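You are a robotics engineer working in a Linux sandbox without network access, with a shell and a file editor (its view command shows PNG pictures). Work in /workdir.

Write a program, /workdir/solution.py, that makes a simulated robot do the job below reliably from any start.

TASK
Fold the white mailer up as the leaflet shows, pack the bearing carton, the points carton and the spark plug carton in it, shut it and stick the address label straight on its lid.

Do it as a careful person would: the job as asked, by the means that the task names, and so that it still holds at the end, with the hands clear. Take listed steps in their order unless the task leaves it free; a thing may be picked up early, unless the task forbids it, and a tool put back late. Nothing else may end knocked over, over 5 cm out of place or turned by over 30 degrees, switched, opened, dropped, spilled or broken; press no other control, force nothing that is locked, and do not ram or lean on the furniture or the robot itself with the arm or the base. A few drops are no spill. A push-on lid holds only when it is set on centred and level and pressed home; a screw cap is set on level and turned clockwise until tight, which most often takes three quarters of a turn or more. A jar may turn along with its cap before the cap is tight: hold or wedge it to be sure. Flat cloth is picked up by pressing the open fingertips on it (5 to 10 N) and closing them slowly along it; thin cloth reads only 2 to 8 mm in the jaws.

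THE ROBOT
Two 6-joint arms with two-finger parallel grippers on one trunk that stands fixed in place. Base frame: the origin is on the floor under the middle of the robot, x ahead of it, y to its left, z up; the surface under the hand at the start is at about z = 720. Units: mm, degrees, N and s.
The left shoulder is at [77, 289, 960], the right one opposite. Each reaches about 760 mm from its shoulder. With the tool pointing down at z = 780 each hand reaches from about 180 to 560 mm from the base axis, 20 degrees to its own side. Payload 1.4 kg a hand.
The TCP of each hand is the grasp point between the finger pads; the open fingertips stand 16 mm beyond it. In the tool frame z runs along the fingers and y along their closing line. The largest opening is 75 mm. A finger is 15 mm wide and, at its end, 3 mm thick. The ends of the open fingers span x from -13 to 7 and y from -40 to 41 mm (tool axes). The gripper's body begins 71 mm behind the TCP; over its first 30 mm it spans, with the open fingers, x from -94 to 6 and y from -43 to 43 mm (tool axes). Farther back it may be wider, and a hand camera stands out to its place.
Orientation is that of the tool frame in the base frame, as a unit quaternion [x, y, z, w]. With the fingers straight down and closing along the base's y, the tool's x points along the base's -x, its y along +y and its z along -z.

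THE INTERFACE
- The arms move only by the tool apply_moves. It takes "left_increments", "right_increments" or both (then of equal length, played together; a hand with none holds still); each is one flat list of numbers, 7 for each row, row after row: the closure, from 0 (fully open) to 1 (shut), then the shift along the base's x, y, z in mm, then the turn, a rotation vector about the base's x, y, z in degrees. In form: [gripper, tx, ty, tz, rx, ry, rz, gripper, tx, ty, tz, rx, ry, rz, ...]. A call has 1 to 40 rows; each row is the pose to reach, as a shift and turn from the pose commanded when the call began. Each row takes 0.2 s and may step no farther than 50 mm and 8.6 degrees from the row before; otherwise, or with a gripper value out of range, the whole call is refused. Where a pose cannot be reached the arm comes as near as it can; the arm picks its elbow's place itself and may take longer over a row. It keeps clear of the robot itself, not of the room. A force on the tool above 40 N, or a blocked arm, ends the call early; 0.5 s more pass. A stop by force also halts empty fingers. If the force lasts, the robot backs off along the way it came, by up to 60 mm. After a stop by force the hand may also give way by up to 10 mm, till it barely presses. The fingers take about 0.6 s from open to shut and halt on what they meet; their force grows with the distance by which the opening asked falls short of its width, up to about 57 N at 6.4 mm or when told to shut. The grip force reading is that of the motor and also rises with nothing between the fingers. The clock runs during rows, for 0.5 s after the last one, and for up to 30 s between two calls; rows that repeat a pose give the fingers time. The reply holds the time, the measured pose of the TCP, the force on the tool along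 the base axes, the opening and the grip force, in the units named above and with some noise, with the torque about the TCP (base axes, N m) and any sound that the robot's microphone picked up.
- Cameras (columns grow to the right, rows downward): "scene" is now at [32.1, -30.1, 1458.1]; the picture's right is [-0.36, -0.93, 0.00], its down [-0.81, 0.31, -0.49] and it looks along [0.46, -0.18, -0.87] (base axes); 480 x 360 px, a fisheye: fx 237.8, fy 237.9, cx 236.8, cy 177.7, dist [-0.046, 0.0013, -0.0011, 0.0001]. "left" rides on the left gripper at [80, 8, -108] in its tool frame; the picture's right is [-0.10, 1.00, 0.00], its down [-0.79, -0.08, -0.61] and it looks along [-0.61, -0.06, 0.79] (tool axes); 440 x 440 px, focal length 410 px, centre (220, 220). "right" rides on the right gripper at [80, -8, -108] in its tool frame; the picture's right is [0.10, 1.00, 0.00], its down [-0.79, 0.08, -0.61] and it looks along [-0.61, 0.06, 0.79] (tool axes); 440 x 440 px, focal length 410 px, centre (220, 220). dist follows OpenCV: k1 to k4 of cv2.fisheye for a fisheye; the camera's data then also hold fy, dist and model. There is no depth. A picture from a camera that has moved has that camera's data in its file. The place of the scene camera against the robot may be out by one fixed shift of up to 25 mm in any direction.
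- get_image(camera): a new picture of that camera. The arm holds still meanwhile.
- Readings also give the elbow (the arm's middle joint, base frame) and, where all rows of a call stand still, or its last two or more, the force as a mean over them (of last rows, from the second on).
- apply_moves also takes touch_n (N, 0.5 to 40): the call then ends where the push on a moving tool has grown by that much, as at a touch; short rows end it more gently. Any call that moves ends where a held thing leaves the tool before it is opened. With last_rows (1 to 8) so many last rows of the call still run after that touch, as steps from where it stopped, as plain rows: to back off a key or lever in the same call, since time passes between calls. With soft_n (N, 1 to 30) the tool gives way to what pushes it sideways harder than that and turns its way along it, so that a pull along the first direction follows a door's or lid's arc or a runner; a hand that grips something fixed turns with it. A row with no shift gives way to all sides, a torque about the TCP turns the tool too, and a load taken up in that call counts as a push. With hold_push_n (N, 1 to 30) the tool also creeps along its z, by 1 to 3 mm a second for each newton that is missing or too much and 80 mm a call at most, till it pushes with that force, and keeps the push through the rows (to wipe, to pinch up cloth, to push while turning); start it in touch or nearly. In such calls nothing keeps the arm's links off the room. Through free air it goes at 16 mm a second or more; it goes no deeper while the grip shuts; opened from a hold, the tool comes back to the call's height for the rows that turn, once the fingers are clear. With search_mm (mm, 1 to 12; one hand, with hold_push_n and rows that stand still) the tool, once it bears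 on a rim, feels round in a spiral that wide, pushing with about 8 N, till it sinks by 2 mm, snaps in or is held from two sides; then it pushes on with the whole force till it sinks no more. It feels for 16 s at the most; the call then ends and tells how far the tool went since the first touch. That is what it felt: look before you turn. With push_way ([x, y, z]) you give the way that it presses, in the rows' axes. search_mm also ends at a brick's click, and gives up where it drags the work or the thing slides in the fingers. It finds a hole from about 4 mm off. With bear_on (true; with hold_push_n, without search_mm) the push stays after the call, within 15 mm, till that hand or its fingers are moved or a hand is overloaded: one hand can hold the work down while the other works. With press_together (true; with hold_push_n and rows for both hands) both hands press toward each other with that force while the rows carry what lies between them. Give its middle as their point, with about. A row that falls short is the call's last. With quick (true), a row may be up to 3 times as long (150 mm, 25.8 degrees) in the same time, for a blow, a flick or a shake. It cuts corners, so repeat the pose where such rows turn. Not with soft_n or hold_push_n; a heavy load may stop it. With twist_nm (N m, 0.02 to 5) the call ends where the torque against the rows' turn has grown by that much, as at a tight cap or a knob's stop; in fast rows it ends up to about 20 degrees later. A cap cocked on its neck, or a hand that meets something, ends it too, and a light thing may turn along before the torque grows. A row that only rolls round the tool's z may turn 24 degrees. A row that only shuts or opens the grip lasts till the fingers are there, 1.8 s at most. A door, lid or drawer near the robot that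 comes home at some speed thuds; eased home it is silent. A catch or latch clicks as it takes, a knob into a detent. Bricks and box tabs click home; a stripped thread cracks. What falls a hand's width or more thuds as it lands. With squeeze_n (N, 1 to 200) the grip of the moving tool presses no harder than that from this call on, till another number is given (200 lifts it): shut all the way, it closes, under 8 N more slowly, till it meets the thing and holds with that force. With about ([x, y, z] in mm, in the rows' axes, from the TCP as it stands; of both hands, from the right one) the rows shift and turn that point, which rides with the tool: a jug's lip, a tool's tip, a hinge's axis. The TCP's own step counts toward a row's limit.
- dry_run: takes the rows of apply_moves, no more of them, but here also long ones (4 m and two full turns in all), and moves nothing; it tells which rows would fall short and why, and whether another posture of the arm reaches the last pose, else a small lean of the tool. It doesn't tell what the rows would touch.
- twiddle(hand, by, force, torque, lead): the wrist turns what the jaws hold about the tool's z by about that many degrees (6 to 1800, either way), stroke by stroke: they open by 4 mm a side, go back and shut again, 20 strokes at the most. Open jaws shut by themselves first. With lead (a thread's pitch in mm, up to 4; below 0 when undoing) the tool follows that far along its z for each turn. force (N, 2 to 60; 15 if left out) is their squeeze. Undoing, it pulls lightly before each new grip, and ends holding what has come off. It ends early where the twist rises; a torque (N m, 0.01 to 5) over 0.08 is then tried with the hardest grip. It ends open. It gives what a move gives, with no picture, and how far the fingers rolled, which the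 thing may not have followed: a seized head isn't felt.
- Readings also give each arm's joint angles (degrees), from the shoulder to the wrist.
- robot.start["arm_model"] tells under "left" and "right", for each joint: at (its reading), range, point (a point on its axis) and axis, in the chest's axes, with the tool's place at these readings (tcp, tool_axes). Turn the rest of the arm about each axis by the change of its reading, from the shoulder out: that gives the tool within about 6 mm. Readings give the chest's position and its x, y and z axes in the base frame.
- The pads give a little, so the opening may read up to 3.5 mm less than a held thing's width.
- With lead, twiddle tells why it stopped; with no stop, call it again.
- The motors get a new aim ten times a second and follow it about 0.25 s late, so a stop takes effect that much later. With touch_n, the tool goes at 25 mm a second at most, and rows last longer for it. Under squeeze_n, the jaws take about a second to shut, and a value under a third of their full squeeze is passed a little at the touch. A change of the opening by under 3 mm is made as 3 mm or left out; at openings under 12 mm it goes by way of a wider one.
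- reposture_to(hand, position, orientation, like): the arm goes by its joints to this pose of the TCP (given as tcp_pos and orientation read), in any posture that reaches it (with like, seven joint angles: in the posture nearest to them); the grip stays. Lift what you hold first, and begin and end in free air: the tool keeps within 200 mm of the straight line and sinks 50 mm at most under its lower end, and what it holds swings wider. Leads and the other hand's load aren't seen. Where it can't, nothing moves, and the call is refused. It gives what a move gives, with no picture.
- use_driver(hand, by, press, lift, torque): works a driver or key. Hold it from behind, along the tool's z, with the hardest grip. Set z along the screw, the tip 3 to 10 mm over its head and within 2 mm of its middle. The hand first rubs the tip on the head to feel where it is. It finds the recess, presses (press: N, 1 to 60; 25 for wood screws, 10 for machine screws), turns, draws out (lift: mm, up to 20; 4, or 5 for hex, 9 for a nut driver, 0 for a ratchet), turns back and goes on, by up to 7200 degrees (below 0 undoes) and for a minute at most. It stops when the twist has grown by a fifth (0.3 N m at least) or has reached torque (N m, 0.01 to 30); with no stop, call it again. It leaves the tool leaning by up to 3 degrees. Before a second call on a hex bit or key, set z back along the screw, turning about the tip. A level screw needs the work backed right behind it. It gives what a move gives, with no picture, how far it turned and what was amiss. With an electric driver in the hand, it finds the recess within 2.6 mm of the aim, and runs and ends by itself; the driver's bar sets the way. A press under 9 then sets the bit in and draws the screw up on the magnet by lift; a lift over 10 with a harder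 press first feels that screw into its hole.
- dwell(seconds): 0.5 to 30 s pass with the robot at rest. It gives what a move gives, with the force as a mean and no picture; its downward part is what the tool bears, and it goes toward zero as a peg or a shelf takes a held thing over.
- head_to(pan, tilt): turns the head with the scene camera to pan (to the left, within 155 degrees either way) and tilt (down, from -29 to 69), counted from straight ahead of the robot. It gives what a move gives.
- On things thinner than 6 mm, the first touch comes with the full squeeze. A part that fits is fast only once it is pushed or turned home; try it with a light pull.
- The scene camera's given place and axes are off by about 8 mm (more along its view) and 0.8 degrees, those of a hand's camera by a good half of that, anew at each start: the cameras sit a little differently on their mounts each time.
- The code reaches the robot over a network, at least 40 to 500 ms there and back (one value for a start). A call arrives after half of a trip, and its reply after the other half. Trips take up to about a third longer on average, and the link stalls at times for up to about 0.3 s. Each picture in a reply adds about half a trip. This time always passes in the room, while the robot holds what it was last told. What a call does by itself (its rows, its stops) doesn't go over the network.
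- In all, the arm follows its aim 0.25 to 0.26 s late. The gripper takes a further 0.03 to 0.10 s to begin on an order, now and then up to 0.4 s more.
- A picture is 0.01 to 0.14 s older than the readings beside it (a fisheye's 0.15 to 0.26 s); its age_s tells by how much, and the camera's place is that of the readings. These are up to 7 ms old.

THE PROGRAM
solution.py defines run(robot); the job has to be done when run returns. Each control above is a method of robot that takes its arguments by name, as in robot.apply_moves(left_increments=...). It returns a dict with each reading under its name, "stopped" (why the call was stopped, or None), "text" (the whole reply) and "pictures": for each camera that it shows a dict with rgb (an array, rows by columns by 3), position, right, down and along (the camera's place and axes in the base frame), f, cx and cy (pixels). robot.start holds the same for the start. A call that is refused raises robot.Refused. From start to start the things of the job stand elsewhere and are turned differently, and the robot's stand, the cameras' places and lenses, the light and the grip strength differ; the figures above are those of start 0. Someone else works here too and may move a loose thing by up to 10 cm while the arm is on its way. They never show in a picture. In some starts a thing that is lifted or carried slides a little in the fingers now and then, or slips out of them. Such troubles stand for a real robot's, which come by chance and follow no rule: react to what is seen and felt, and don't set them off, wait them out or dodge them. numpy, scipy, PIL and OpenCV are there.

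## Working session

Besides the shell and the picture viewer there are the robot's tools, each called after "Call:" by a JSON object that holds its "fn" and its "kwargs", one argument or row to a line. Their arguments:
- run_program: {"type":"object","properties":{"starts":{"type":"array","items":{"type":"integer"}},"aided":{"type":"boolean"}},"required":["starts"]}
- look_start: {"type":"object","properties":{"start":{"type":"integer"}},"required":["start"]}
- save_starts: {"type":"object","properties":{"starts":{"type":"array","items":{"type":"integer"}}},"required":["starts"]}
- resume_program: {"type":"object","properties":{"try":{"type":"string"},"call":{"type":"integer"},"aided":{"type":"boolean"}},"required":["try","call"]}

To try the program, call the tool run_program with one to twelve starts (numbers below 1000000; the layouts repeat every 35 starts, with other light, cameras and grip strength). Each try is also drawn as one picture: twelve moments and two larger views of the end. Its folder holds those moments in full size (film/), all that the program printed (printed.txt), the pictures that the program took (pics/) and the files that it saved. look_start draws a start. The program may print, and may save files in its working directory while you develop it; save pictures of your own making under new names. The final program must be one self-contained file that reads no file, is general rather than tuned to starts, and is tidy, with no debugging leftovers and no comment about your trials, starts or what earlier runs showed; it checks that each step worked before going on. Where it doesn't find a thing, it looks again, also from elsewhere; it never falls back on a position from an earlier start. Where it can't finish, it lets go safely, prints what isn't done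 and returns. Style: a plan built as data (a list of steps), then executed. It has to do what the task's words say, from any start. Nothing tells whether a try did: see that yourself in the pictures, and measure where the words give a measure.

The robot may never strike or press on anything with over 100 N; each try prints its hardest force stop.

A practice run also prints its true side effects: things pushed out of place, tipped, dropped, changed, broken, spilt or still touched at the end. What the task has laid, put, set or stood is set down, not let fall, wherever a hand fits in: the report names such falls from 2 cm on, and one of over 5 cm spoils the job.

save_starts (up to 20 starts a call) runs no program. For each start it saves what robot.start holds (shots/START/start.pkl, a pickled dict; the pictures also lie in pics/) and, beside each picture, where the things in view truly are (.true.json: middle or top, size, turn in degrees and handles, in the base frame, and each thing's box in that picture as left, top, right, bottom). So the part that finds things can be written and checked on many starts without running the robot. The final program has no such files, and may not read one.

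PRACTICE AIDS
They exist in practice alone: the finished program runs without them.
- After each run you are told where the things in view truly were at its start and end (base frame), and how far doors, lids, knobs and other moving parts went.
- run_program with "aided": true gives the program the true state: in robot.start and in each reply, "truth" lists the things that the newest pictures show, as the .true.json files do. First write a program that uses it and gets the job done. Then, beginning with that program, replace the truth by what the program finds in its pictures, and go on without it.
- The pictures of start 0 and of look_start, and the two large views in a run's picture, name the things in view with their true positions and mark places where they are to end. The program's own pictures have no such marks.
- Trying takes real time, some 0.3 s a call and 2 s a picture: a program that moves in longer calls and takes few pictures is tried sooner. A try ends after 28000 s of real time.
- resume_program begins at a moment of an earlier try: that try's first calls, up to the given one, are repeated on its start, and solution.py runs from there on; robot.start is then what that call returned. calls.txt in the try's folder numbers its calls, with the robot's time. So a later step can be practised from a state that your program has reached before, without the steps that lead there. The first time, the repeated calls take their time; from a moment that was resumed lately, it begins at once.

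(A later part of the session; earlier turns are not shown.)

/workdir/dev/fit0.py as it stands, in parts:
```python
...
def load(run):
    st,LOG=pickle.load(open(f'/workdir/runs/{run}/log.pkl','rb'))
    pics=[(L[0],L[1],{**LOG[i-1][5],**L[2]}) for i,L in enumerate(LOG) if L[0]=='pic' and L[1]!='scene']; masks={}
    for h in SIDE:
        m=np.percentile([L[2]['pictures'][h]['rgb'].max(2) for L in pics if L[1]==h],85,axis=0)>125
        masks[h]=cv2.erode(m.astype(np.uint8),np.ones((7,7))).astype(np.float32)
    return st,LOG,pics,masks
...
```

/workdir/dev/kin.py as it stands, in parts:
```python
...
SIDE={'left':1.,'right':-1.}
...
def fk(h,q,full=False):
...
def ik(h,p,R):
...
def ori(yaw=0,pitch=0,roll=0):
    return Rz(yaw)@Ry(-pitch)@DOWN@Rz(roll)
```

```bash
cd /workdir; cat > /tmp/c.py <<'E'
import sys;sys.path.insert(0,'/workdir/dev')
from kin import *
import pickle
np.set_printoptions(precision=2,suppress=True,linewidth=200)
for run in ['006_start18','006_start25']:
  st,LOG=pickle.load(open(f'runs/{run}/log.pkl','rb'))
  for h in SIDE:
    E=[];T=[]
    for L in LOG:
        if L[0]=='move' and L[1]==h:
            _,_,q0,q,r,r2=L
            qm=np.delete(r2[h+'_joint angles'],2); p,R,P,A=fk(h,qm,True)
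            F=np.array(r2[h+'_force']);M=np.array(r2[h+'_wrist_torque'])
            T.append([A[j]@(np.cross(p-P[j],F)/1000+M) for j in range(6)]);E.append(np.radians(q-qm))
    E=np.array(E);T=np.array(T)
    print(run,h,[(np.polyfit(E[:,j],T[:,j],1).round(2).tolist(),np.corrcoef(E[:,j],T[:,j])[0,1].round(2).item()) for j in range(6)])
print(r2['text'])
E
python3 /tmp/c.py
cat > dev/x3.py <<'E'
import cv2, pickle, os, time
def run(robot):
    st=robot.start; LOG=[]
    cmd={h:(np.array(st[h+'_tcp_pos']),Rot.from_quat(st[h+'_orientation']).as_matrix()) for h in SIDE}
    qc={h:ik(h,*cmd[h])[0] for h in SIDE}
    def go(h,p,R,g=0):
        q,m=ik(h,p,R); assert m>0,(m,q)
        p0,R0_=cmd[h]; q0=qc[h]
        n=int(max(np.linalg.norm(fk(h,q)[0]-p0)/20,np.abs(q-q0).max()/4))+1
        rows=[]
        for i in range(1,n+1):
            p,R=fk(h,q0+(q-q0)*i/n)
            rows+=[g,*(p-p0),*np.degrees(Rot.from_matrix(R@R0_.T).as_rotvec())]
        r=robot.apply_moves(**{h+'_increments':[float(x) for x in rows]}); print(r['stopped'],[(k,r[k]) for k in r if 'reach' in k or 'short' in k])
        cmd[h]=(p,R);qc[h]=q
    def pic(h):
        r2=robot.dwell(seconds=0.5); r=robot.get_image(camera=h); LOG.append(('pic',h,{**r2,**r}))
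    go('left',[400,130,930],ori(-90,45))
    for g in (0,1):
        for yaw in (0,45,90,-60):
            go('right',[400,-130,870],ori(yaw,0),g); pic('left')
    go('right',[400,-100,900],ori(90,60),1);pic('left')
    go('right',[400,-100,900],ori(90,60,90),1);pic('left')
    go('right',[400,-100,900],ori(90,60,90),.5);pic('left')
    pic('right')
    pickle.dump((st,LOG),open('log.pkl','wb'))
E
cat dev/kin.py dev/x3.py > solution.py; python3 -c "
import sys;sys.path.insert(0,'dev')
from kin import *
print(ik('left',[400,130,930],ori(-90,45)),[ik('right',[400,-130,870],ori(y,0))[1] for y in (0,45,90,-60)],ik('right',[400,-100,900],ori(90,60,90)),ik('right',[400,-100,900],ori(90,60,-90)))"
```

```text
006_start18 left [([8.23, 0.03], 0.16), ([10.94, 0.11], 0.65), ([-45.38, 0.17], -0.79), ([17.88, 0.12], 0.34), ([-2.78, -0.01], -0.29), ([-2.39, -0.01], -0.26)]
006_start18 right [([-21.55, -0.01], -0.37), ([7.16, 0.22], 0.52), ([-27.55, 0.12], -0.52), ([4.59, 0.21], 0.1), ([-0.74, 0.01], -0.11), ([-3.39, 0.01], -0.4)]
006_start25 left [([-15.23, -0.03], -0.44), ([8.94, 0.06], 0.7), ([-48.15, -0.0], -0.96), ([43.09, 0.04], 0.81), ([-0.01, 0.03], -0.0), ([-1.19, -0.03], -0.19)]
006_start25 right [([-15.72, -0.03], -0.41), ([6.24, 0.13], 0.51), ([-41.55, -0.2], -0.88), ([9.61, -0.03], 0.25), ([-3.47, -0.01], -0.36), ([1.3, 0.03], 0.26)]
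t: 222.0
left_tcp_pos: [249.1, 449.9, 948.9]
left_orientation: [-0.261, 0.965, 0.002, -0.009]
left_force: [0.0, -0.1, -0.8]
left_mean force: [0.66, 0.28, -0.29]
left_wrist_torque: [-0.03, -0.02, 0.02]
left_opening: 74.9
left_finger_force: 0.1
left_joint angles: [-36.8, 4.1, 0.0, 107.6, 69.1, 90.6, -6.6]
left_elbow: [91.0, 323.1, 1223.0]
right_tcp_pos: [256.3, -449.7, 947.3]
right_orientation: [0.261, 0.965, 0.002, 0.004]
right_force: [2.0, -1.0, 1.1]
right_mean force: [1.51, -1.14, 0.27]
right_wrist_torque: [0.0, -0.07, -0.02]
right_opening: 74.9
right_finger_force: 0.1
right_joint angles: [-36.5, 4.2, 0.0, 107.6, 67.8, 89.5, -6.2]
right_elbow: [91.9, -323.0, 1223.0]
chest position: [0.0, -0.2, 960.1]
chest axes: [[1.0, 0.0, 0.0], [0.0, 1.0, 0.0], [0.0, 0.0, 1.0]]
head pan, tilt: [0.1, 59.9]
(array([ 13.80140346,  15.14838068, 103.34387463,  48.09019859,
        46.6312201 , -70.84272709]), np.float64(39.90980140588607)) [np.float64(26.203879504848658), np.float64(25.890469157100597), np.float64(28.65028804685703), np.float64(30.58762294284152)] (array([  8.29421934,  30.77935467, 104.50172398,  30.69026253,
        31.02226652,  16.25469738]), np.float64(29.022266522497446)) (array([  10.70938081,   14.34007691,  129.43451418,   18.38398052,
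         31.68580085, -159.28122277]), np.float64(-41.28122276911702))
```

Call:
{"fn": "run_program", "kwargs": {
  "starts": [18]
}}

```text
start 18: the program ran to its end; ended at 71 s after 36 calls; force stops 0; side effects: none; picture: runs/007_start18/film.png
truly, at the start (base frame, mm): white mailer middle [434.0, 31.0, 721.0], turned -88.0 degrees; bearing carton middle [612.0, 225.0, 729.0], turned 66.0 degrees; white mailer inside top [438.0, 31.0, 723.0], turned -88.0 degrees; points carton middle [446.0, -271.0, 730.0], turned -70.0 degrees; spark plug carton middle [565.0, 334.0, 732.0], turned -166.0 degrees; address label middle [598.0, -321.0, 795.0], turned -72.0 degrees; white mailer right front ear middle [347.0, -100.0, 721.0], turned to -0.0 degrees (shut 90.0, open 0.0); white mailer front wall middle [342.0, 28.0, 721.0], turned to 0.0 degrees (shut 90.0, open 0.0); white mailer right outer wall middle [438.0, -103.0, 721.0], turned to 0.0 degrees (shut 90.0, open 0.0); white mailer right wall top middle [439.0, -137.0, 721.0], turned to 0.0 degrees (shut 90.0, open 0.0); white mailer right inner wall middle [440.0, -171.0, 721.0], turned to 0.0 degrees (shut 90.0, open 0.0); white mailer left front ear middle [339.0, 155.0, 721.0], turned to -0.0 degrees (shut 90.0, open 0.0); white mailer right back ear middle [529.0, -94.0, 721.0], turned to 0.0 degrees (shut 90.0, open 0.0); white mailer left inner wall middle [428.0, 232.0, 721.0], turned to 0.0 degrees (shut 90.0, open 0.0); white mailer back wall middle [526.0, 33.0, 721.0], turned to -0.0 degrees (shut 90.0, open 0.0); white mailer left outer wall middle [430.0, 164.0, 721.0], turned to 0.0 degrees (shut 90.0, open 0.0)
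truly, at the end (base frame, mm): white mailer middle [434.0, 31.0, 721.0], turned -88.0 degrees; bearing carton middle [612.0, 225.0, 729.0], turned 66.0 degrees; white mailer inside top [438.0, 31.0, 723.0], turned -88.0 degrees; points carton middle [446.0, -271.0, 730.0], turned -70.0 degrees; spark plug carton middle [565.0, 334.0, 732.0], turned -166.0 degrees; address label middle [598.0, -321.0, 795.0], turned -72.0 degrees; white mailer right outer wall middle [438.0, -103.0, 721.0], turned to 0.0 degrees (shut 90.0, open 0.0); white mailer right wall top middle [439.0, -137.0, 721.0], turned to 0.0 degrees (shut 90.0, open 0.0); white mailer right front ear middle [347.0, -100.0, 721.0], turned to -0.0 degrees (shut 90.0, open 0.0); white mailer right inner wall middle [440.0, -171.0, 721.0], turned to 0.0 degrees (shut 90.0, open 0.0); white mailer left outer wall middle [430.0, 164.0, 721.0], turned to 0.0 degrees (shut 90.0, open 0.0); white mailer left front ear middle [339.0, 155.0, 721.0], turned to -0.0 degrees (shut 90.0, open 0.0); white mailer right back ear middle [529.0, -94.0, 721.0], turned to 0.0 degrees (shut 90.0, open 0.0); white mailer left wall top middle [429.0, 198.0, 721.0], turned to 0.0 degrees (shut 90.0, open 0.0); white mailer front wall middle [342.0, 28.0, 721.0], turned to 0.0 degrees (shut 90.0, open 0.0); white mailer left inner wall middle [428.0, 232.0, 721.0], turned to 0.0 degrees (shut 90.0, open 0.0)
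truly, parts that move: white mailer right front ear turns from 90 (shut) to 0 (open) degrees: -0 at the start, -0 to -0 on the way, -0 at the end; white mailer front wall turns from 90 (shut) to 0 (open) degrees: 0 at the start, 0 to 0 on the way, 0 at the end; white mailer right outer wall turns from 90 (shut) to 0 (open) degrees: 0 at the start, 0 to 0 on the way, 0 at the end; white mailer right wall top turns from 90 (shut) to 0 (open) degrees: 0 at the start, 0 to 0 on the way, 0 at the end; white mailer right inner wall turns from 90 (shut) to 0 (open) degrees: 0 at the start, 0 to 0 on the way, 0 at the end; white mailer left front ear turns from 90 (shut) to 0 (open) degrees: -0 at the start, -0 to -0 on the way, -0 at the end; white mailer right back ear turns from 90 (shut) to 0 (open) degrees: 0 at the start, 0 to 0 on the way, 0 at the end; white mailer left inner wall turns from 90 (shut) to 0 (open) degrees: 0 at the start, 0 to 0 on the way, 0 at the end
None []
None []
None []
None []
None []
None []
None []
None []
None []
None []
None []
None []
```

```bash
cd /workdir; python3 -c "
import cv2,glob,numpy as np
f=sorted(glob.glob('runs/007_start18/pics/*.png'))
f=[x for x in f if '000' not in x and 'scene' not in x]
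ims=[(255*(cv2.imread(x)[::-1,::-1]/255)**.6).astype(np.uint8) for x in f]
cv2.imwrite('v/a.png',np.vstack([np.hstack(ims[i*4:i*4+4]) for i in range(3)]))"
```

```text
(no output)
```

View /workdir/v/a.png

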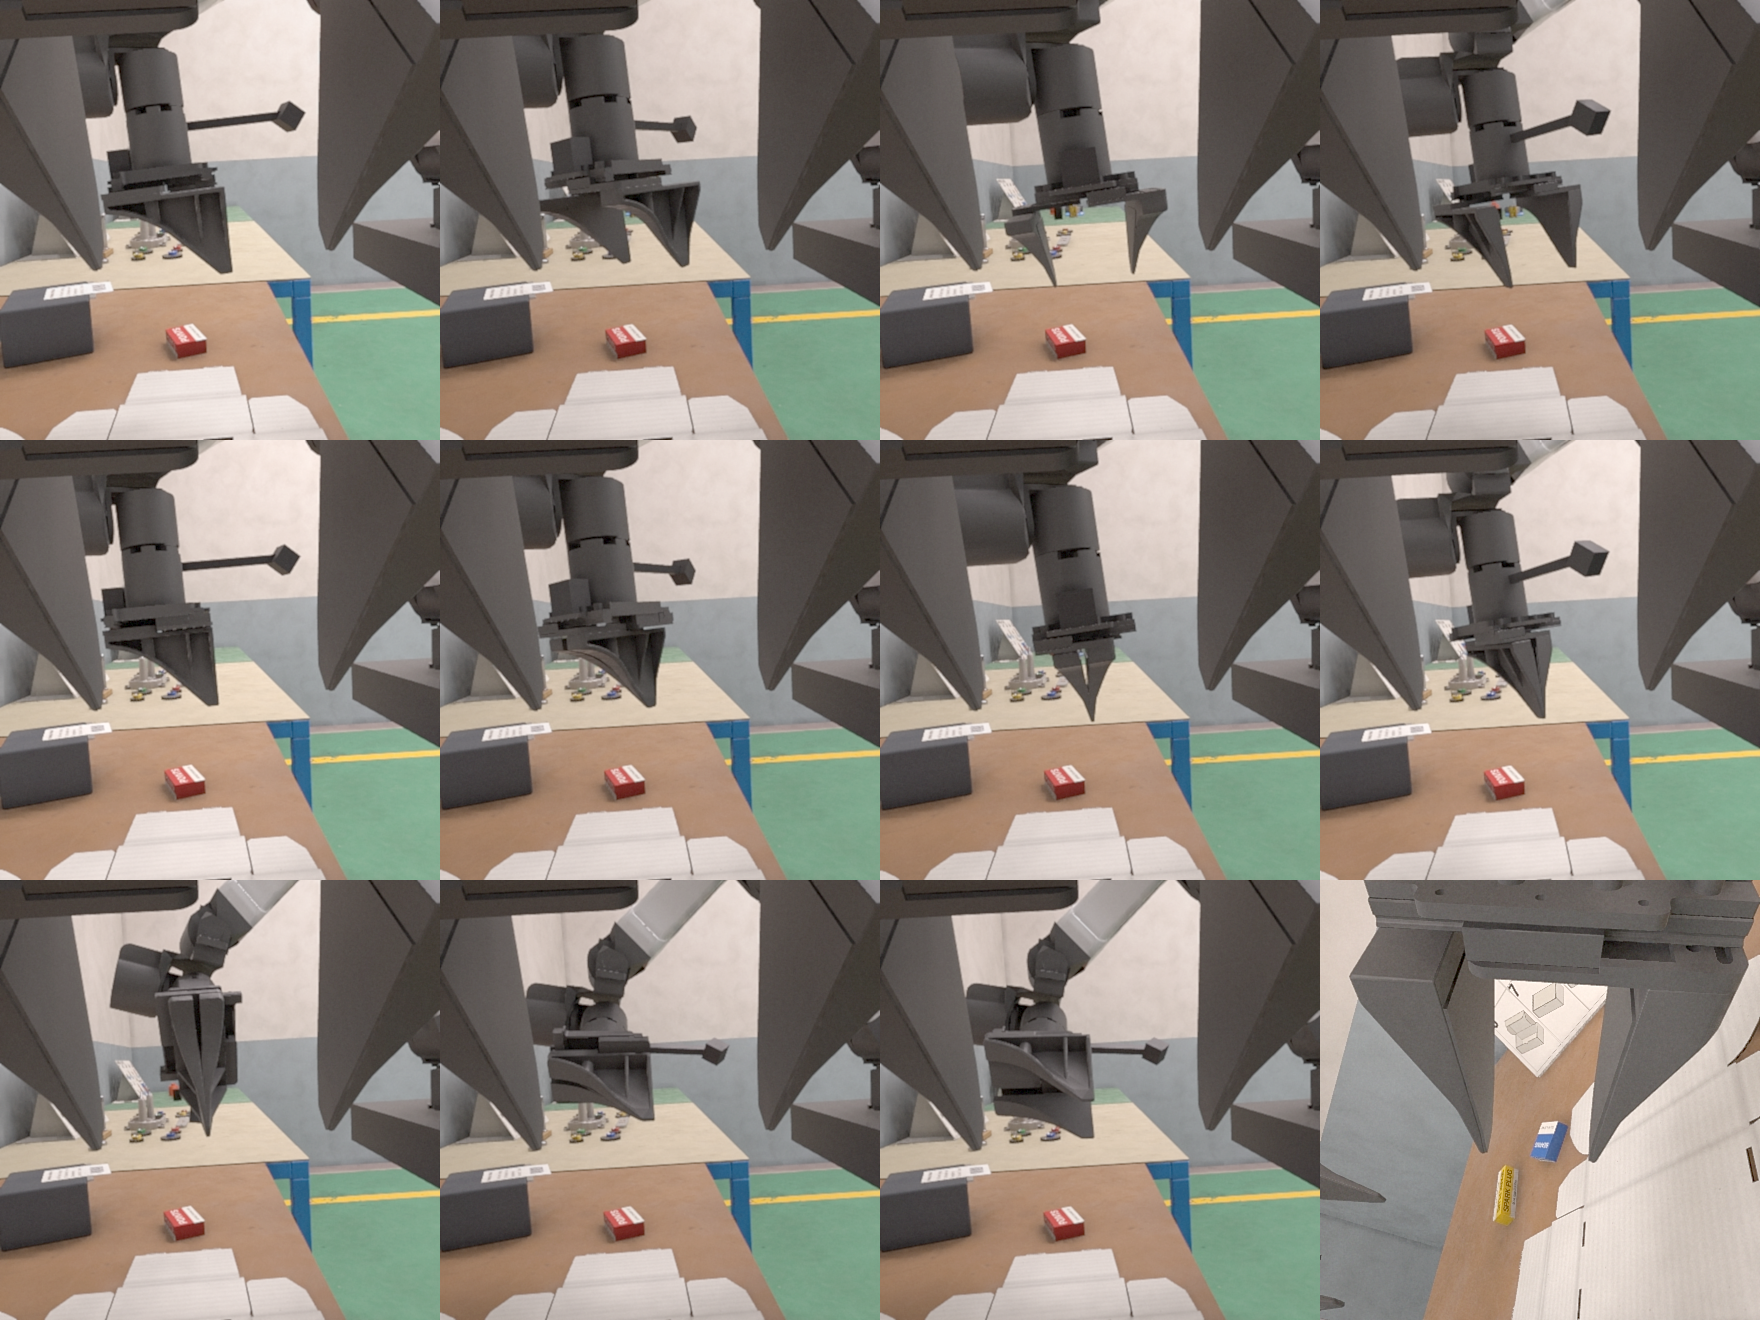

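```bash
mkdir -p /workdir/src; cd /workdir; cat > src/a_geom.py <<'E'
"""Fold a roll-end mailer, pack three cartons in it, shut it and stick the label on its lid.

Lengths are in mm, angles in degrees. A pose is a 4 x 4 matrix. The mailer's frame has its origin
on the table under the middle of the floor panel, x to the mailer's right and y toward its lid.
"""
import cv2
import numpy as np
from scipy.ndimage import map_coordinates
from scipy.optimize import least_squares
from scipy.spatial.transform import Rotation

TABLE = 720.0
CARD = 2.8
UP = np.array([0.0, 0.0, 1.0])


class Failed(Exception):
    """A step could not be done."""


# ---------------------------------------------------------------- geometry

def unit(v):
    v = np.asarray(v, float)
    return v / np.linalg.norm(v, axis=-1, keepdims=True)


def wrap(angle):
    return (angle + 180.0) % 360.0 - 180.0


def cos(angle):
    return np.cos(np.radians(angle))


def sin(angle):
    return np.sin(np.radians(angle))


def shift(x=0.0, y=0.0, z=0.0):
    T = np.eye(4)
    T[:3, 3] = x, y, z
    return T


def turn(axis, angle):
    T = np.eye(4)
    i, j = (axis + 1) % 3, (axis + 2) % 3
    T[i, i] = T[j, j] = cos(angle)
    T[j, i] = sin(angle)
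    T[i, j] = -T[j, i]
    return T


def rx(angle):
    return turn(0, angle)


def ry(angle):
    return turn(1, angle)


def rz(angle):
    return turn(2, angle)


def nudge(v):
    """The pose given by a shift v[:3] and a rotation vector v[3:]."""
    T = shift(*v[:3])
    T[:3, :3] = cv2.Rodrigues(np.radians(np.asarray(v[3:6], float)))[0]
    return T


def rotvec(R):
    return Rotation.from_matrix(R[:3, :3]).as_rotvec(degrees=True)


def inv(T):
    I = np.eye(4)
    I[:3, :3] = T[:3, :3].T
    I[:3, 3] = -I[:3, :3] @ T[:3, 3]
    return I


def apply(T, points):
    return np.asarray(points, float) @ T[:3, :3].T + T[:3, 3]


def rotate(T, vectors):
    return np.asarray(vectors, float) @ T[:3, :3].T


def yaw_of(T):
    return np.degrees(np.arctan2(T[1, 0], T[0, 0]))


def on_table(x, y, yaw):
    return shift(x, y, TABLE) @ rz(yaw)


def blend(A, B, s):
    """The pose at the share s of the way from A to B."""
    T = nudge(np.r_[0, 0, 0, s * rotvec(B @ inv(A))]) @ A
    T[:3, 3] = A[:3, 3] + s * (B[:3, 3] - A[:3, 3])
    return T


def gap(A, B):
    """The distance and the angle between two poses."""
    return np.linalg.norm(A[:3, 3] - B[:3, 3]), np.linalg.norm(rotvec(B @ inv(A)))


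def tool(point, along, camera_side):
    """The pose of the fingertips at point, with the fingers running along the given direction."""
    z = unit(along)
    x = unit(np.asarray(camera_side, float) - z * np.dot(camera_side, z))
    T = shift(*point)
    T[:3, :3] = np.c_[x, np.cross(z, x), z]
    return T


E
cat > src/b_arm.py <<'E'
# ---------------------------------------------------------------- arms

JOINT_RANGE = np.array([[-148, 173], [-88, 118], [2, 175], [-88, 88], [2, 178], [-118, 118]], float)
FRICTION = np.array([0.28, 1.08, 0.68, 0.6, 0.62, 0.62])     # how far each joint trails its aim
STIFFNESS = np.array([80.0, 80.0, 80.0, 10.0, 10.0, 10.0])   # N m / rad
OPEN = 75.0
TIP = shift(0, 0, 16)                                        # between the fingertips, from the TCP
FLANGE = shift(166.3, 0, -44) @ ry(90)

# What an arm's readings are off by, and how far that may be: joint zeros, sag under the arm's own
# weight, the place and lean of its foot, and the seat of its camera.
ZERO, SAG, FOOT, MOUNT, GEAR = slice(0, 6), slice(6, 12), slice(12, 18), slice(18, 24), slice(24, 30)
ARM_MEAN = np.r_[np.zeros(6), 0, 0.07, 0.15, 1.0, 2.0, 0.5, np.zeros(4), -1.0, 0, np.zeros(12)]
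ARM_SPREAD = np.r_[1.5, 1.5, 1.5, 3, 3, 3, 0.01, 0.05, 0.15, 0.5, 0.8, 0.5, 8, 5, 4, 0.5, 0.6, 0.01,
                   6, 4, 8, 0.6, 0.6, 0.6, 0.4, 0.2, 0.3, 0.3, 0.5, 0.1]


def chain(side, q):
    """The TCP's pose, and a point on each joint's axis and that axis, for the joint angles q."""
    links = ((shift(60, 300 * side, 960), 2, -side, q[0]), (shift(20), 1, 1, q[1]),
             (shift(z=264), 1, 1, q[2] - 90), (shift(245, 0, 60), 1, 1, q[3]),
             (shift(74), 2, side, q[4] - 90), (np.eye(4), 0, -side, q[5]))
    T, points, axes = np.eye(4), [], []
    for link, axis, sign, angle in links:
        T = T @ link @ turn(axis, sign * angle)
        points.append(T[:3, 3])
        axes.append(sign * T[:3, axis])
    return T @ FLANGE, np.array(points), np.array(axes)


def joints_for(side, T):
    """The joint angles for a TCP pose, and the room left to the nearest limit (below 0: out of reach)."""
    wrist = apply(T, [-44, 0, -166.3]) - [60, 300 * side, 960]
    swing = np.degrees(np.arctan2(wrist[1], wrist[0]))
    z, wrist = rotate(rz(-swing), [T[:3, 2], wrist])
    q5 = 90 + side * np.degrees(np.arcsin(np.clip(z[1], -1, 1)))
    pitch = wrap(np.degrees(np.arctan2(-z[2], z[0])) - 90) + 90
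    x, y = wrist[0] - 20 - 74 * cos(pitch), wrist[2] + 74 * sin(pitch)
    upper, fore, span = 264.0, np.hypot(245, 60), np.hypot(x, y)
    bend = np.arccos(np.clip((span ** 2 - upper ** 2 - fore ** 2) / (2 * upper * fore), -1, 1))
    q2 = np.degrees(np.arctan2(x, y) - np.arctan2(fore * np.sin(bend), upper + fore * np.cos(bend)))
    q3 = np.degrees(bend + np.arctan2(60, 245))
    roll = inv(rz(swing) @ ry(pitch) @ rz(side * (q5 - 90))) @ T @ ry(-90)
    q = np.array([-side * swing, q2, q3, pitch - q2 - q3 + 90, q5,
                  -side * np.degrees(np.arctan2(roll[2, 1], roll[1, 1]))])
    return q, min((q - JOINT_RANGE[:, 0]).min(), (JOINT_RANGE[:, 1] - q).min(), upper + fore - span)


def pose_of(position, *axes):
    T = shift(*position)
    u, _, v = np.linalg.svd(np.array(axes, float).T)
    T[:3, :3] = u @ v
    return T


class Arm:
    """One arm: its readings, what it was last told, and where its fingertips truly are."""

    def __init__(self, name, reply):
        self.name, self.side = name, 1 if name == "left" else -1
        self.errors = ARM_MEAN.copy()
        self.read(reply)
        picture = reply["pictures"][name]
        self.lens = inv(chain(self.side, self.q)[0]) @ pose_of(
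            picture["position"], picture["right"], picture["down"], picture["along"])
        self.aim = self.q.copy()        # the joint angles last commanded
        self.lead = np.zeros(6)         # the part of the aim that overcomes the joints' friction
        self.goal = self.q.copy()       # the readings wanted
        self.push = np.zeros(3)         # the force wanted at the fingertips
        self.width = self.opening

    def read(self, reply):
        if self.name + "_joint angles" in reply:
            self.q = np.delete(np.array(reply[self.name + "_joint angles"], float), 2)
            self.opening = reply[self.name + "_opening"]
            self.grip_force = reply[self.name + "_finger_force"]
            self.force = np.array(reply.get(self.name + "_mean force", reply[self.name + "_force"]), float)

    def bent(self, q, errors):
        """How far the links stand from the readings q."""
        T, points, axes = chain(self.side, q)
        weights = ((8.0, apply(T, [-35, 0, -120]), 6), (10.0, (points[2] + points[3]) / 2, 3), (5.0, points[3], 3))
        load = sum((np.arange(6) < reach) * (axes * np.cross(at - points, -newtons * UP)).sum(1)
                   for newtons, at, reach in weights) / 1000
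        return errors[ZERO] + errors[SAG] * load + errors[GEAR] * (q - [30, 25, 90, 50, 90, 0]) / 60

    def foot(self, errors):
        shoulder = shift(60, 300 * self.side, 960)
        return shoulder @ nudge(errors[FOOT]) @ inv(shoulder)

    def tcp(self, q, errors):
        return self.foot(errors) @ chain(self.side, q + self.bent(q, errors))[0]

    def camera(self, q, errors):
        return self.tcp(q, errors) @ self.lens @ nudge(errors[MOUNT])

    def tip_at(self, q):
        return self.tcp(q, self.errors) @ TIP

    @property
    def tip(self):
        return self.tip_at(self.q)

    @property
    def wanted(self):
        return self.tip_at(self.goal)

    def solve(self, tip):
        """The readings at which the fingertips truly have this pose, and the room left to the limits."""
        true, room = joints_for(self.side, inv(self.foot(self.errors)) @ tip @ inv(TIP))
        q = true - self.bent(true - self.errors[ZERO], self.errors)
        return q, min(room, (q - JOINT_RANGE[:, 0]).min(), (JOINT_RANGE[:, 1] - q).min())

    def give(self, q, force):
        """How far the joints' aim has to lie beyond q for the fingertips to push with this force."""
        T, points, axes = chain(self.side, q)
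        torque = (axes * np.cross((T @ TIP)[:3, 3] - points, force)).sum(1) / 1000
        return np.degrees(torque / STIFFNESS)


class Way:
    """A stretch of one hand's motion: where it ends, and its opening and push there."""

    def __init__(self, tip=None, width=None, push=None, joints=None):
        self.tip, self.width, self.push, self.joints = tip, width, push, joints


class Rig:
    """The robot's two arms, moved so that the true fingertips follow given paths."""

    def __init__(self, robot):
        self.robot = robot
        self.left, self.right = Arm("left", robot.start), Arm("right", robot.start)
        self.arms = (self.left, self.right)
        self.heard = ""

    def call(self, control, **arguments):
        reply = getattr(self.robot, control)(**arguments)
        for arm in self.arms:
            arm.read(reply)
        self.heard += str(reply.get("sound", ""))
        return reply

    def wait(self, seconds=0.5):
        self.call("dwell", seconds=seconds)

    def send(self, aims, **options):
        """Plays rows of (joint aims, opening) for one or both arms."""
        for first in range(0, max(map(len, aims.values())), 40):
            rows = {}
            for arm, steps in aims.items():
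                origin, flat = chain(arm.side, arm.aim)[0], []
                for arm.aim, arm.width in steps[first:first + 40]:
                    T = chain(arm.side, arm.aim)[0]
                    flat += [1 - arm.width / OPEN, *(T[:3, 3] - origin[:3, 3]), *rotvec(T @ inv(origin))]
                rows[arm.name + "_increments"] = [float(v) for v in flat]
            reply = self.call("apply_moves", **rows, **options)
            if reply["stopped"] or any("out of reach" in key for key in reply):
                raise Failed("a move was cut short: %s" % (reply["stopped"] or reply["text"]))

    def move(self, paths, speed=120.0, **options):
        """Moves one or both hands through lists of Ways, stretch by stretch in step."""
        paths = {arm: [w if isinstance(w, Way) else Way(w) for w in ways] for arm, ways in paths.items()}
        aims = {arm: [] for arm in paths}
        state = {arm: (arm.goal, arm.width, arm.push, arm.lead) for arm in paths}
        for k in range(max(map(len, paths.values()))):
            ways = {arm: ways[k] if k < len(ways) else Way() for arm, ways in paths.items()}
            count = max(self.rows_for(arm, state[arm], way, speed) for arm, way in ways.items())
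            for arm, way in ways.items():
                q0, width0, push0, lead = state[arm]
                width = width0 if way.width is None else way.width
                push = push0 if way.push is None else np.asarray(way.push, float)
                q, begin = q0, arm.tip_at(q0)
                for s in np.arange(1, count + 1) / count:
                    last = q
                    if way.joints is not None:
                        q = q0 + s * (way.joints - q0)
                    elif way.tip is not None:
                        q, room = arm.solve(blend(begin, way.tip, s))
                        if room < 1.5:
                            raise Failed("the %s hand can't reach %s" % (arm.name, way.tip[:3, 3].round()))
                    lead = np.clip(lead + 12 * (q - last), -FRICTION, FRICTION)
                    aims[arm].append((q + lead + arm.give(q, push0 + s * (push - push0)),
                                      width0 + s * (width - width0)))
                state[arm] = q, width, push, lead
        for arm in paths:
            arm.goal, _, arm.push, arm.lead = state[arm]
        self.send(aims, **options)

    @staticmethod
    def rows_for(arm, state, way, speed):
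        q0, width, push, _ = state
        begin = arm.tip_at(q0)
        end = way.tip if way.tip is not None else begin if way.joints is None else arm.tip_at(way.joints)
        distance, angle = gap(begin, end)
        swing = np.abs(arm.solve(end)[0] - q0).max()
        rows = max(distance / (0.2 * speed), max(angle, swing) / min(0.05 * speed, 5.0))
        if way.joints is not None:
            rows = max(rows, np.abs(way.joints - q0)[:3].sum() / (0.025 * speed))
        if way.width is not None:
            rows = max(rows, abs(way.width - width) / (0.4 * speed))
        if way.push is not None:
            rows = max(rows, np.linalg.norm(way.push - push) / 2.0)
        return max(1, int(np.ceil(rows)))

    def settle(self, *arms, within=0.8, tries=4):
        """Trims the aim of free hands till the readings are the wanted ones."""
        for _ in range(tries):
            self.wait()
            aims = {}
            for arm in arms:
                distance, angle = gap(arm.tip, arm.wanted)
                if distance > within or angle > within:
                    miss = arm.goal - arm.q
                    onward = np.sign(miss) == np.sign(arm.lead)
                    trimmed = np.where(onward, arm.lead + miss, np.sign(miss) * 0.85 * FRICTION)
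                    arm.lead = np.where(np.abs(miss) > 0.12, np.clip(trimmed, -3, 3), arm.lead)
                    aims[arm] = [(arm.goal + arm.lead + arm.give(arm.goal, arm.push), arm.width)]
            if not aims:
                return
            self.send(aims)


E
cat > src/c_see.py <<'E'
# ---------------------------------------------------------------- pictures

class View:
    """A picture with the pose of the camera that took it."""

    def __init__(self, picture):
        self.rgb = picture["rgb"].astype(np.float32)
        self.pose = pose_of(picture["position"], picture["right"], picture["down"], picture["along"])
        self.focal = np.array([picture["f"], picture.get("fy", picture["f"])])
        self.centre = np.array([picture["cx"], picture["cy"]]) - 0.5
        self.fisheye = picture.get("dist")
        self.free = np.ones(self.rgb.shape[:2], np.float32)     # 0 where the hand hides the room

    def project(self, points, pose=None):
        p = apply(inv(self.pose if pose is None else pose), points)
        if self.fisheye is None:
            return p[..., :2] / np.maximum(p[..., 2:], 1e-3) * self.focal + self.centre
        radius = np.maximum(np.hypot(p[..., 0], p[..., 1]), 1e-9)
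        angle = np.arctan2(radius, p[..., 2])
        bent = angle * np.polyval([*self.fisheye[::-1], 1], angle ** 2)
        return p[..., :2] * (bent / radius)[..., None] * self.focal + self.centre

    def plan(self, frame, xs, ys, image=None):
        """The picture as seen square on to the plane z = 0 of frame: rows run along ys, columns along xs."""
        x, y = np.meshgrid(xs, ys)
        uv = self.project(apply(frame, np.stack([x, y, 0 * x], -1))).astype(np.float32)
        return cv2.remap(self.rgb if image is None else image, uv[..., 0], uv[..., 1], cv2.INTER_LINEAR)


def sample(image, uv):
    return map_coordinates(image, [uv[..., 1], uv[..., 0]], order=1, cval=0.0)


def blur(image, sigma):
    return cv2.GaussianBlur(np.asarray(image, np.float32), (0, 0), sigma)


def edge_points(polygon, step=4.0, closed=True):
    """Points along a counter-clockwise outline in the plane z = 0, and the outward normals there."""
    polygon = np.asarray(polygon, float)
    points, normals = [], []
    for a, b in zip(polygon if closed else polygon[:-1], np.roll(polygon, -1, 0)):
        count = int(np.linalg.norm(b - a) / step)
        for s in (np.arange(count) + 0.5) / max(count, 1):
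            points.append([*(a + s * (b - a)), 0])
            normals.append([*unit([(b - a)[1], (a - b)[0]]), 0])
    return np.array(points), np.array(normals)


def mirrored(half):
    return list(half) + [(-x, y) for x, y in half[::-1] if x]


BLANK = mirrored([
    (0, -111.5), (4, -112.3), (7.2, -114.5), (9.3, -118), (10, -122.3), (99.5, -122.3), (100, -120.5), (133, -118),
    (157.6, -104.1), (157.6, -68), (153.7, -64.3), (153.7, -63.3), (165, -63.3), (165, -59), (230.3, -56), (230.3, -44),
    (233, -43), (233, -22), (230.3, -21), (230.3, 21), (233, 22), (233, 43), (230.3, 44), (230.3, 56), (165, 59.2),
    (165, 63.3), (153.7, 63.3), (153.7, 64.3), (157.6, 68), (157.6, 104.3), (133, 118.7), (101, 120.8), (100, 122.4),
    (97, 123.5), (101, 126.7), (109, 130.6), (115.3, 135.3), (121.7, 141.5), (133.6, 157), (144.2, 176), (144.2, 217.7),
    (94, 235.2), (93.5, 242.5), (87.8, 242.5), (87.8, 277), (86.3, 283.5), (82, 290), (76, 294.8), (68, 297.3), (0, 297.3)])
SLOTS = [[(x - 1.9, y - 12.3), (x - 1.9, y + 12.3), (x + 1.9, y + 12.3), (x + 1.9, y - 12.3)]
         for x in (-96.5, 96.5) for y in (-32, 32)]
BLANK_EDGE, BLANK_NORMAL = (np.vstack(part) for part in zip(*map(edge_points, [BLANK] + SLOTS)))
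BLANK_EDGE[:, 2] = CARD


def whiteness(view):
    """About 1 on white card and about 0.3 on the table."""
    blue = blur(view.rgb[..., 2], 0.7)
    return blue / np.percentile(blue[view.free > 0], 90 if view.fisheye is None else 95)


def find_edges(view, image, points, normals, reach, least=0.15, pose=None):
    """Seeks, across each model edge, the steepest outward fall of image: which are found, where, and the way across."""
    uv = view.project(points, pose)
    across = unit(view.project(points + normals[0], pose) - uv + 1e-9)
    along = unit(view.project(points + normals[1], pose) - uv + 1e-9)
    across = unit(across - along * (across * along).sum(1, keepdims=True) + 1e-9)
    steps = np.arange(-reach - 1, reach + 1.01, 0.25)
    line = uv[:, None] + across[:, None] * steps[:, None]
    profile = sample(image, line)
    fall = profile[:, :-8] - profile[:, 8:]
    best = fall.argmax(1)
    found = (fall.max(1) > least) & (sample(view.free, line).min(1) > 0.99) & (best > 0) & (best < fall.shape[1] - 1)
    return found, uv + across * steps[4:-4][best][:, None], across


def fit_edges(view, image, model, x, spread, reaches, least=0.15):
    """Fits the parameters x of model(x) -> (points, (normals, tangents)) to the edges in a picture.

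    Gives the parameters, the information on them and the share of the visible edge that fits.
    """
    prior = np.array(x, float)
    for reach in reaches:
        points, normals = model(x)
        found, seen, across = find_edges(view, image, points, normals, reach, least)
        if found.sum() < 12:
            return prior, np.zeros((len(x), len(x))), 0.0

        def misses(x):
            return ((view.project(model(x)[0][found]) - seen[found]) * across[found]).sum(1)

        for _ in range(3):
            miss = misses(x)
            slope = np.array([misses(x + d) - miss for d in np.eye(len(x)) * 0.01]).T / 0.01
            weight = 1 / (1 + (miss / (0.25 * reach)) ** 2)
            information = slope.T @ (weight[:, None] * slope)
            x = x - np.linalg.solve(information + np.diag(spread ** -2.0),
                                    slope.T @ (weight * miss) + (x - prior) / spread ** 2)
    visible = sample(view.free, view.project(model(x)[0])) > 0.99
    return x, information, (np.abs(misses(x)) < 1).sum() / max(visible.sum(), 1)


def blank_model(frame_of):
    def model(x):
        T = frame_of(x)
        return apply(T, BLANK_EDGE), (rotate(T, BLANK_NORMAL), rotate(T, np.cross(UP, BLANK_NORMAL)))
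    return model


def find_blank(view):
    """The flat blank's frame from a scene picture, and the share of its outline that is seen there."""
    pitch = 5.0
    xs, ys = np.arange(-150, 1101, pitch), np.arange(-650, 751, pitch)
    white = whiteness(view)
    plan = view.plan(shift(z=TABLE), xs, ys, np.clip((white - 0.45) * 6, 0, 1))
    half, best = 66, (-np.inf,)
    for yaw in range(-180, 180, 4):
        inside = np.zeros((2 * half + 1,) * 2, np.float32)
        corners = np.array(BLANK) @ rz(yaw)[:2, :2].T / pitch + half
        cv2.fillPoly(inside, [np.round(corners * 8).astype(np.int32)], 1.0, shift=3)
        scores = cv2.matchTemplate(plan, blur(inside, 0.8) - blur(inside, 3), cv2.TM_CCORR)
        _, score, _, (i, j) = cv2.minMaxLoc(scores)
        best = max(best, (score, xs[i + half], ys[j + half], yaw))
    x, _, share = fit_edges(view, white, blank_model(lambda x: on_table(*x)), np.array(best[1:], float),
                            np.array([20.0, 20, 5]), (5, 4, 3, 3))
    return on_table(*x), share


def match_blank(view, frame, search):
    """Where the blank seems to lie for this view's camera pose: its frame, the information on it, the share seen."""
    white = whiteness(view)
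    pivot = view.pose[:3, 3] + view.pose[:3, 2] * (TABLE - view.pose[2, 3]) / min(view.pose[2, 2], -0.5)
    frame_of = lambda x: shift(*pivot) @ nudge(x) @ shift(*-pivot) @ frame
    x, best = np.zeros(6), -np.inf
    soft = blur(np.clip((white - 0.45) * 5, 0, 1), 2)
    grid = np.arange(-search, search + 1, 3.0)
    shifts = np.array([(a, b, 0) for a in grid for b in grid])
    for yaw in np.arange(-int(search / 7.5), int(search / 7.5) + 1) * 1.5:
        points, (normals, _) = blank_model(frame_of)(np.r_[np.zeros(5), yaw])
        outer, inner = (view.project((points + d * normals)[::3] + shifts[:, None]) for d in (3, -3))
        scores = ((sample(soft, inner) - sample(soft, outer)) * sample(view.free, outer) * sample(view.free, inner)).sum(1)
        if scores.max() > best:
            best, x = scores.max(), np.r_[shifts[scores.argmax()], 0, 0, yaw]
    reaches = (14, 10, 7, 5, 3, 2, 2) if view.fisheye is None else (4, 3, 3, 2, 2)
    x, _, _ = fit_edges(view, white, blank_model(frame_of), x, np.array([50.0, 50, 30, 8, 8, 8]), reaches)
    frame = frame_of(x)
    _, information, share = fit_edges(view, white, blank_model(lambda x: frame @ nudge(x)), np.zeros(6), np.ones(6), (2,))
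    return frame, information, share


E
cat > /tmp/d.py <<'E'
import pickle,time
exec(''.join(open(f'/workdir/src/{n}.py').read() for n in ['a_geom','b_arm','c_see']))
np.set_printoptions(precision=2,suppress=True,linewidth=200)
# finger silhouettes over all starts
M={h:[] for h in ('left','right')}
for s in range(35):
    d=pickle.load(open(f'/workdir/shots/{s}/start.pkl','rb'))
    for h in M: M[h].append(d['pictures'][h]['rgb'])
    if s<3:
        a=Arm('left',d); q,m=a.solve(a.tip); print(q-a.q,m,a.lens[:3].ravel())
ims=[]
for h in M:
    dark=np.array([(m.max(2).astype(int)-m.min(2)<22)&(m.max(2)<95) for m in M[h]]).mean(0)
    ims.append(np.dstack([dark*255]*3).astype(np.uint8))
cv2.imwrite('/workdir/v/a.png',np.vstack([cv2.resize(np.hstack(ims),None,fx=2,fy=2)]+[np.hstack([cv2.resize(m[...,::-1],(220,220)) for m in M[h][:8]]) for h in M]))
E
python3 /tmp/d.py
```

```text
[ 0.   -0.    0.    0.02  0.   -0.  ] 11.082073902784472 [  -0.1    -0.79   -0.61   79.7     1.     -0.08   -0.06    8.62    0.     -0.61    0.79 -108.  ]
[ 0.   -0.    0.    0.02  0.   -0.  ] 17.781781034368038 [  -0.1    -0.79   -0.61   79.19    1.     -0.08   -0.06    8.12   -0.     -0.61    0.79 -107.96]
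[ 0.   -0.    0.    0.02  0.   -0.  ] 4.6829634070320765 [  -0.1    -0.79   -0.61   79.46    1.     -0.08   -0.06    8.19   -0.     -0.61    0.79 -107.83]
```

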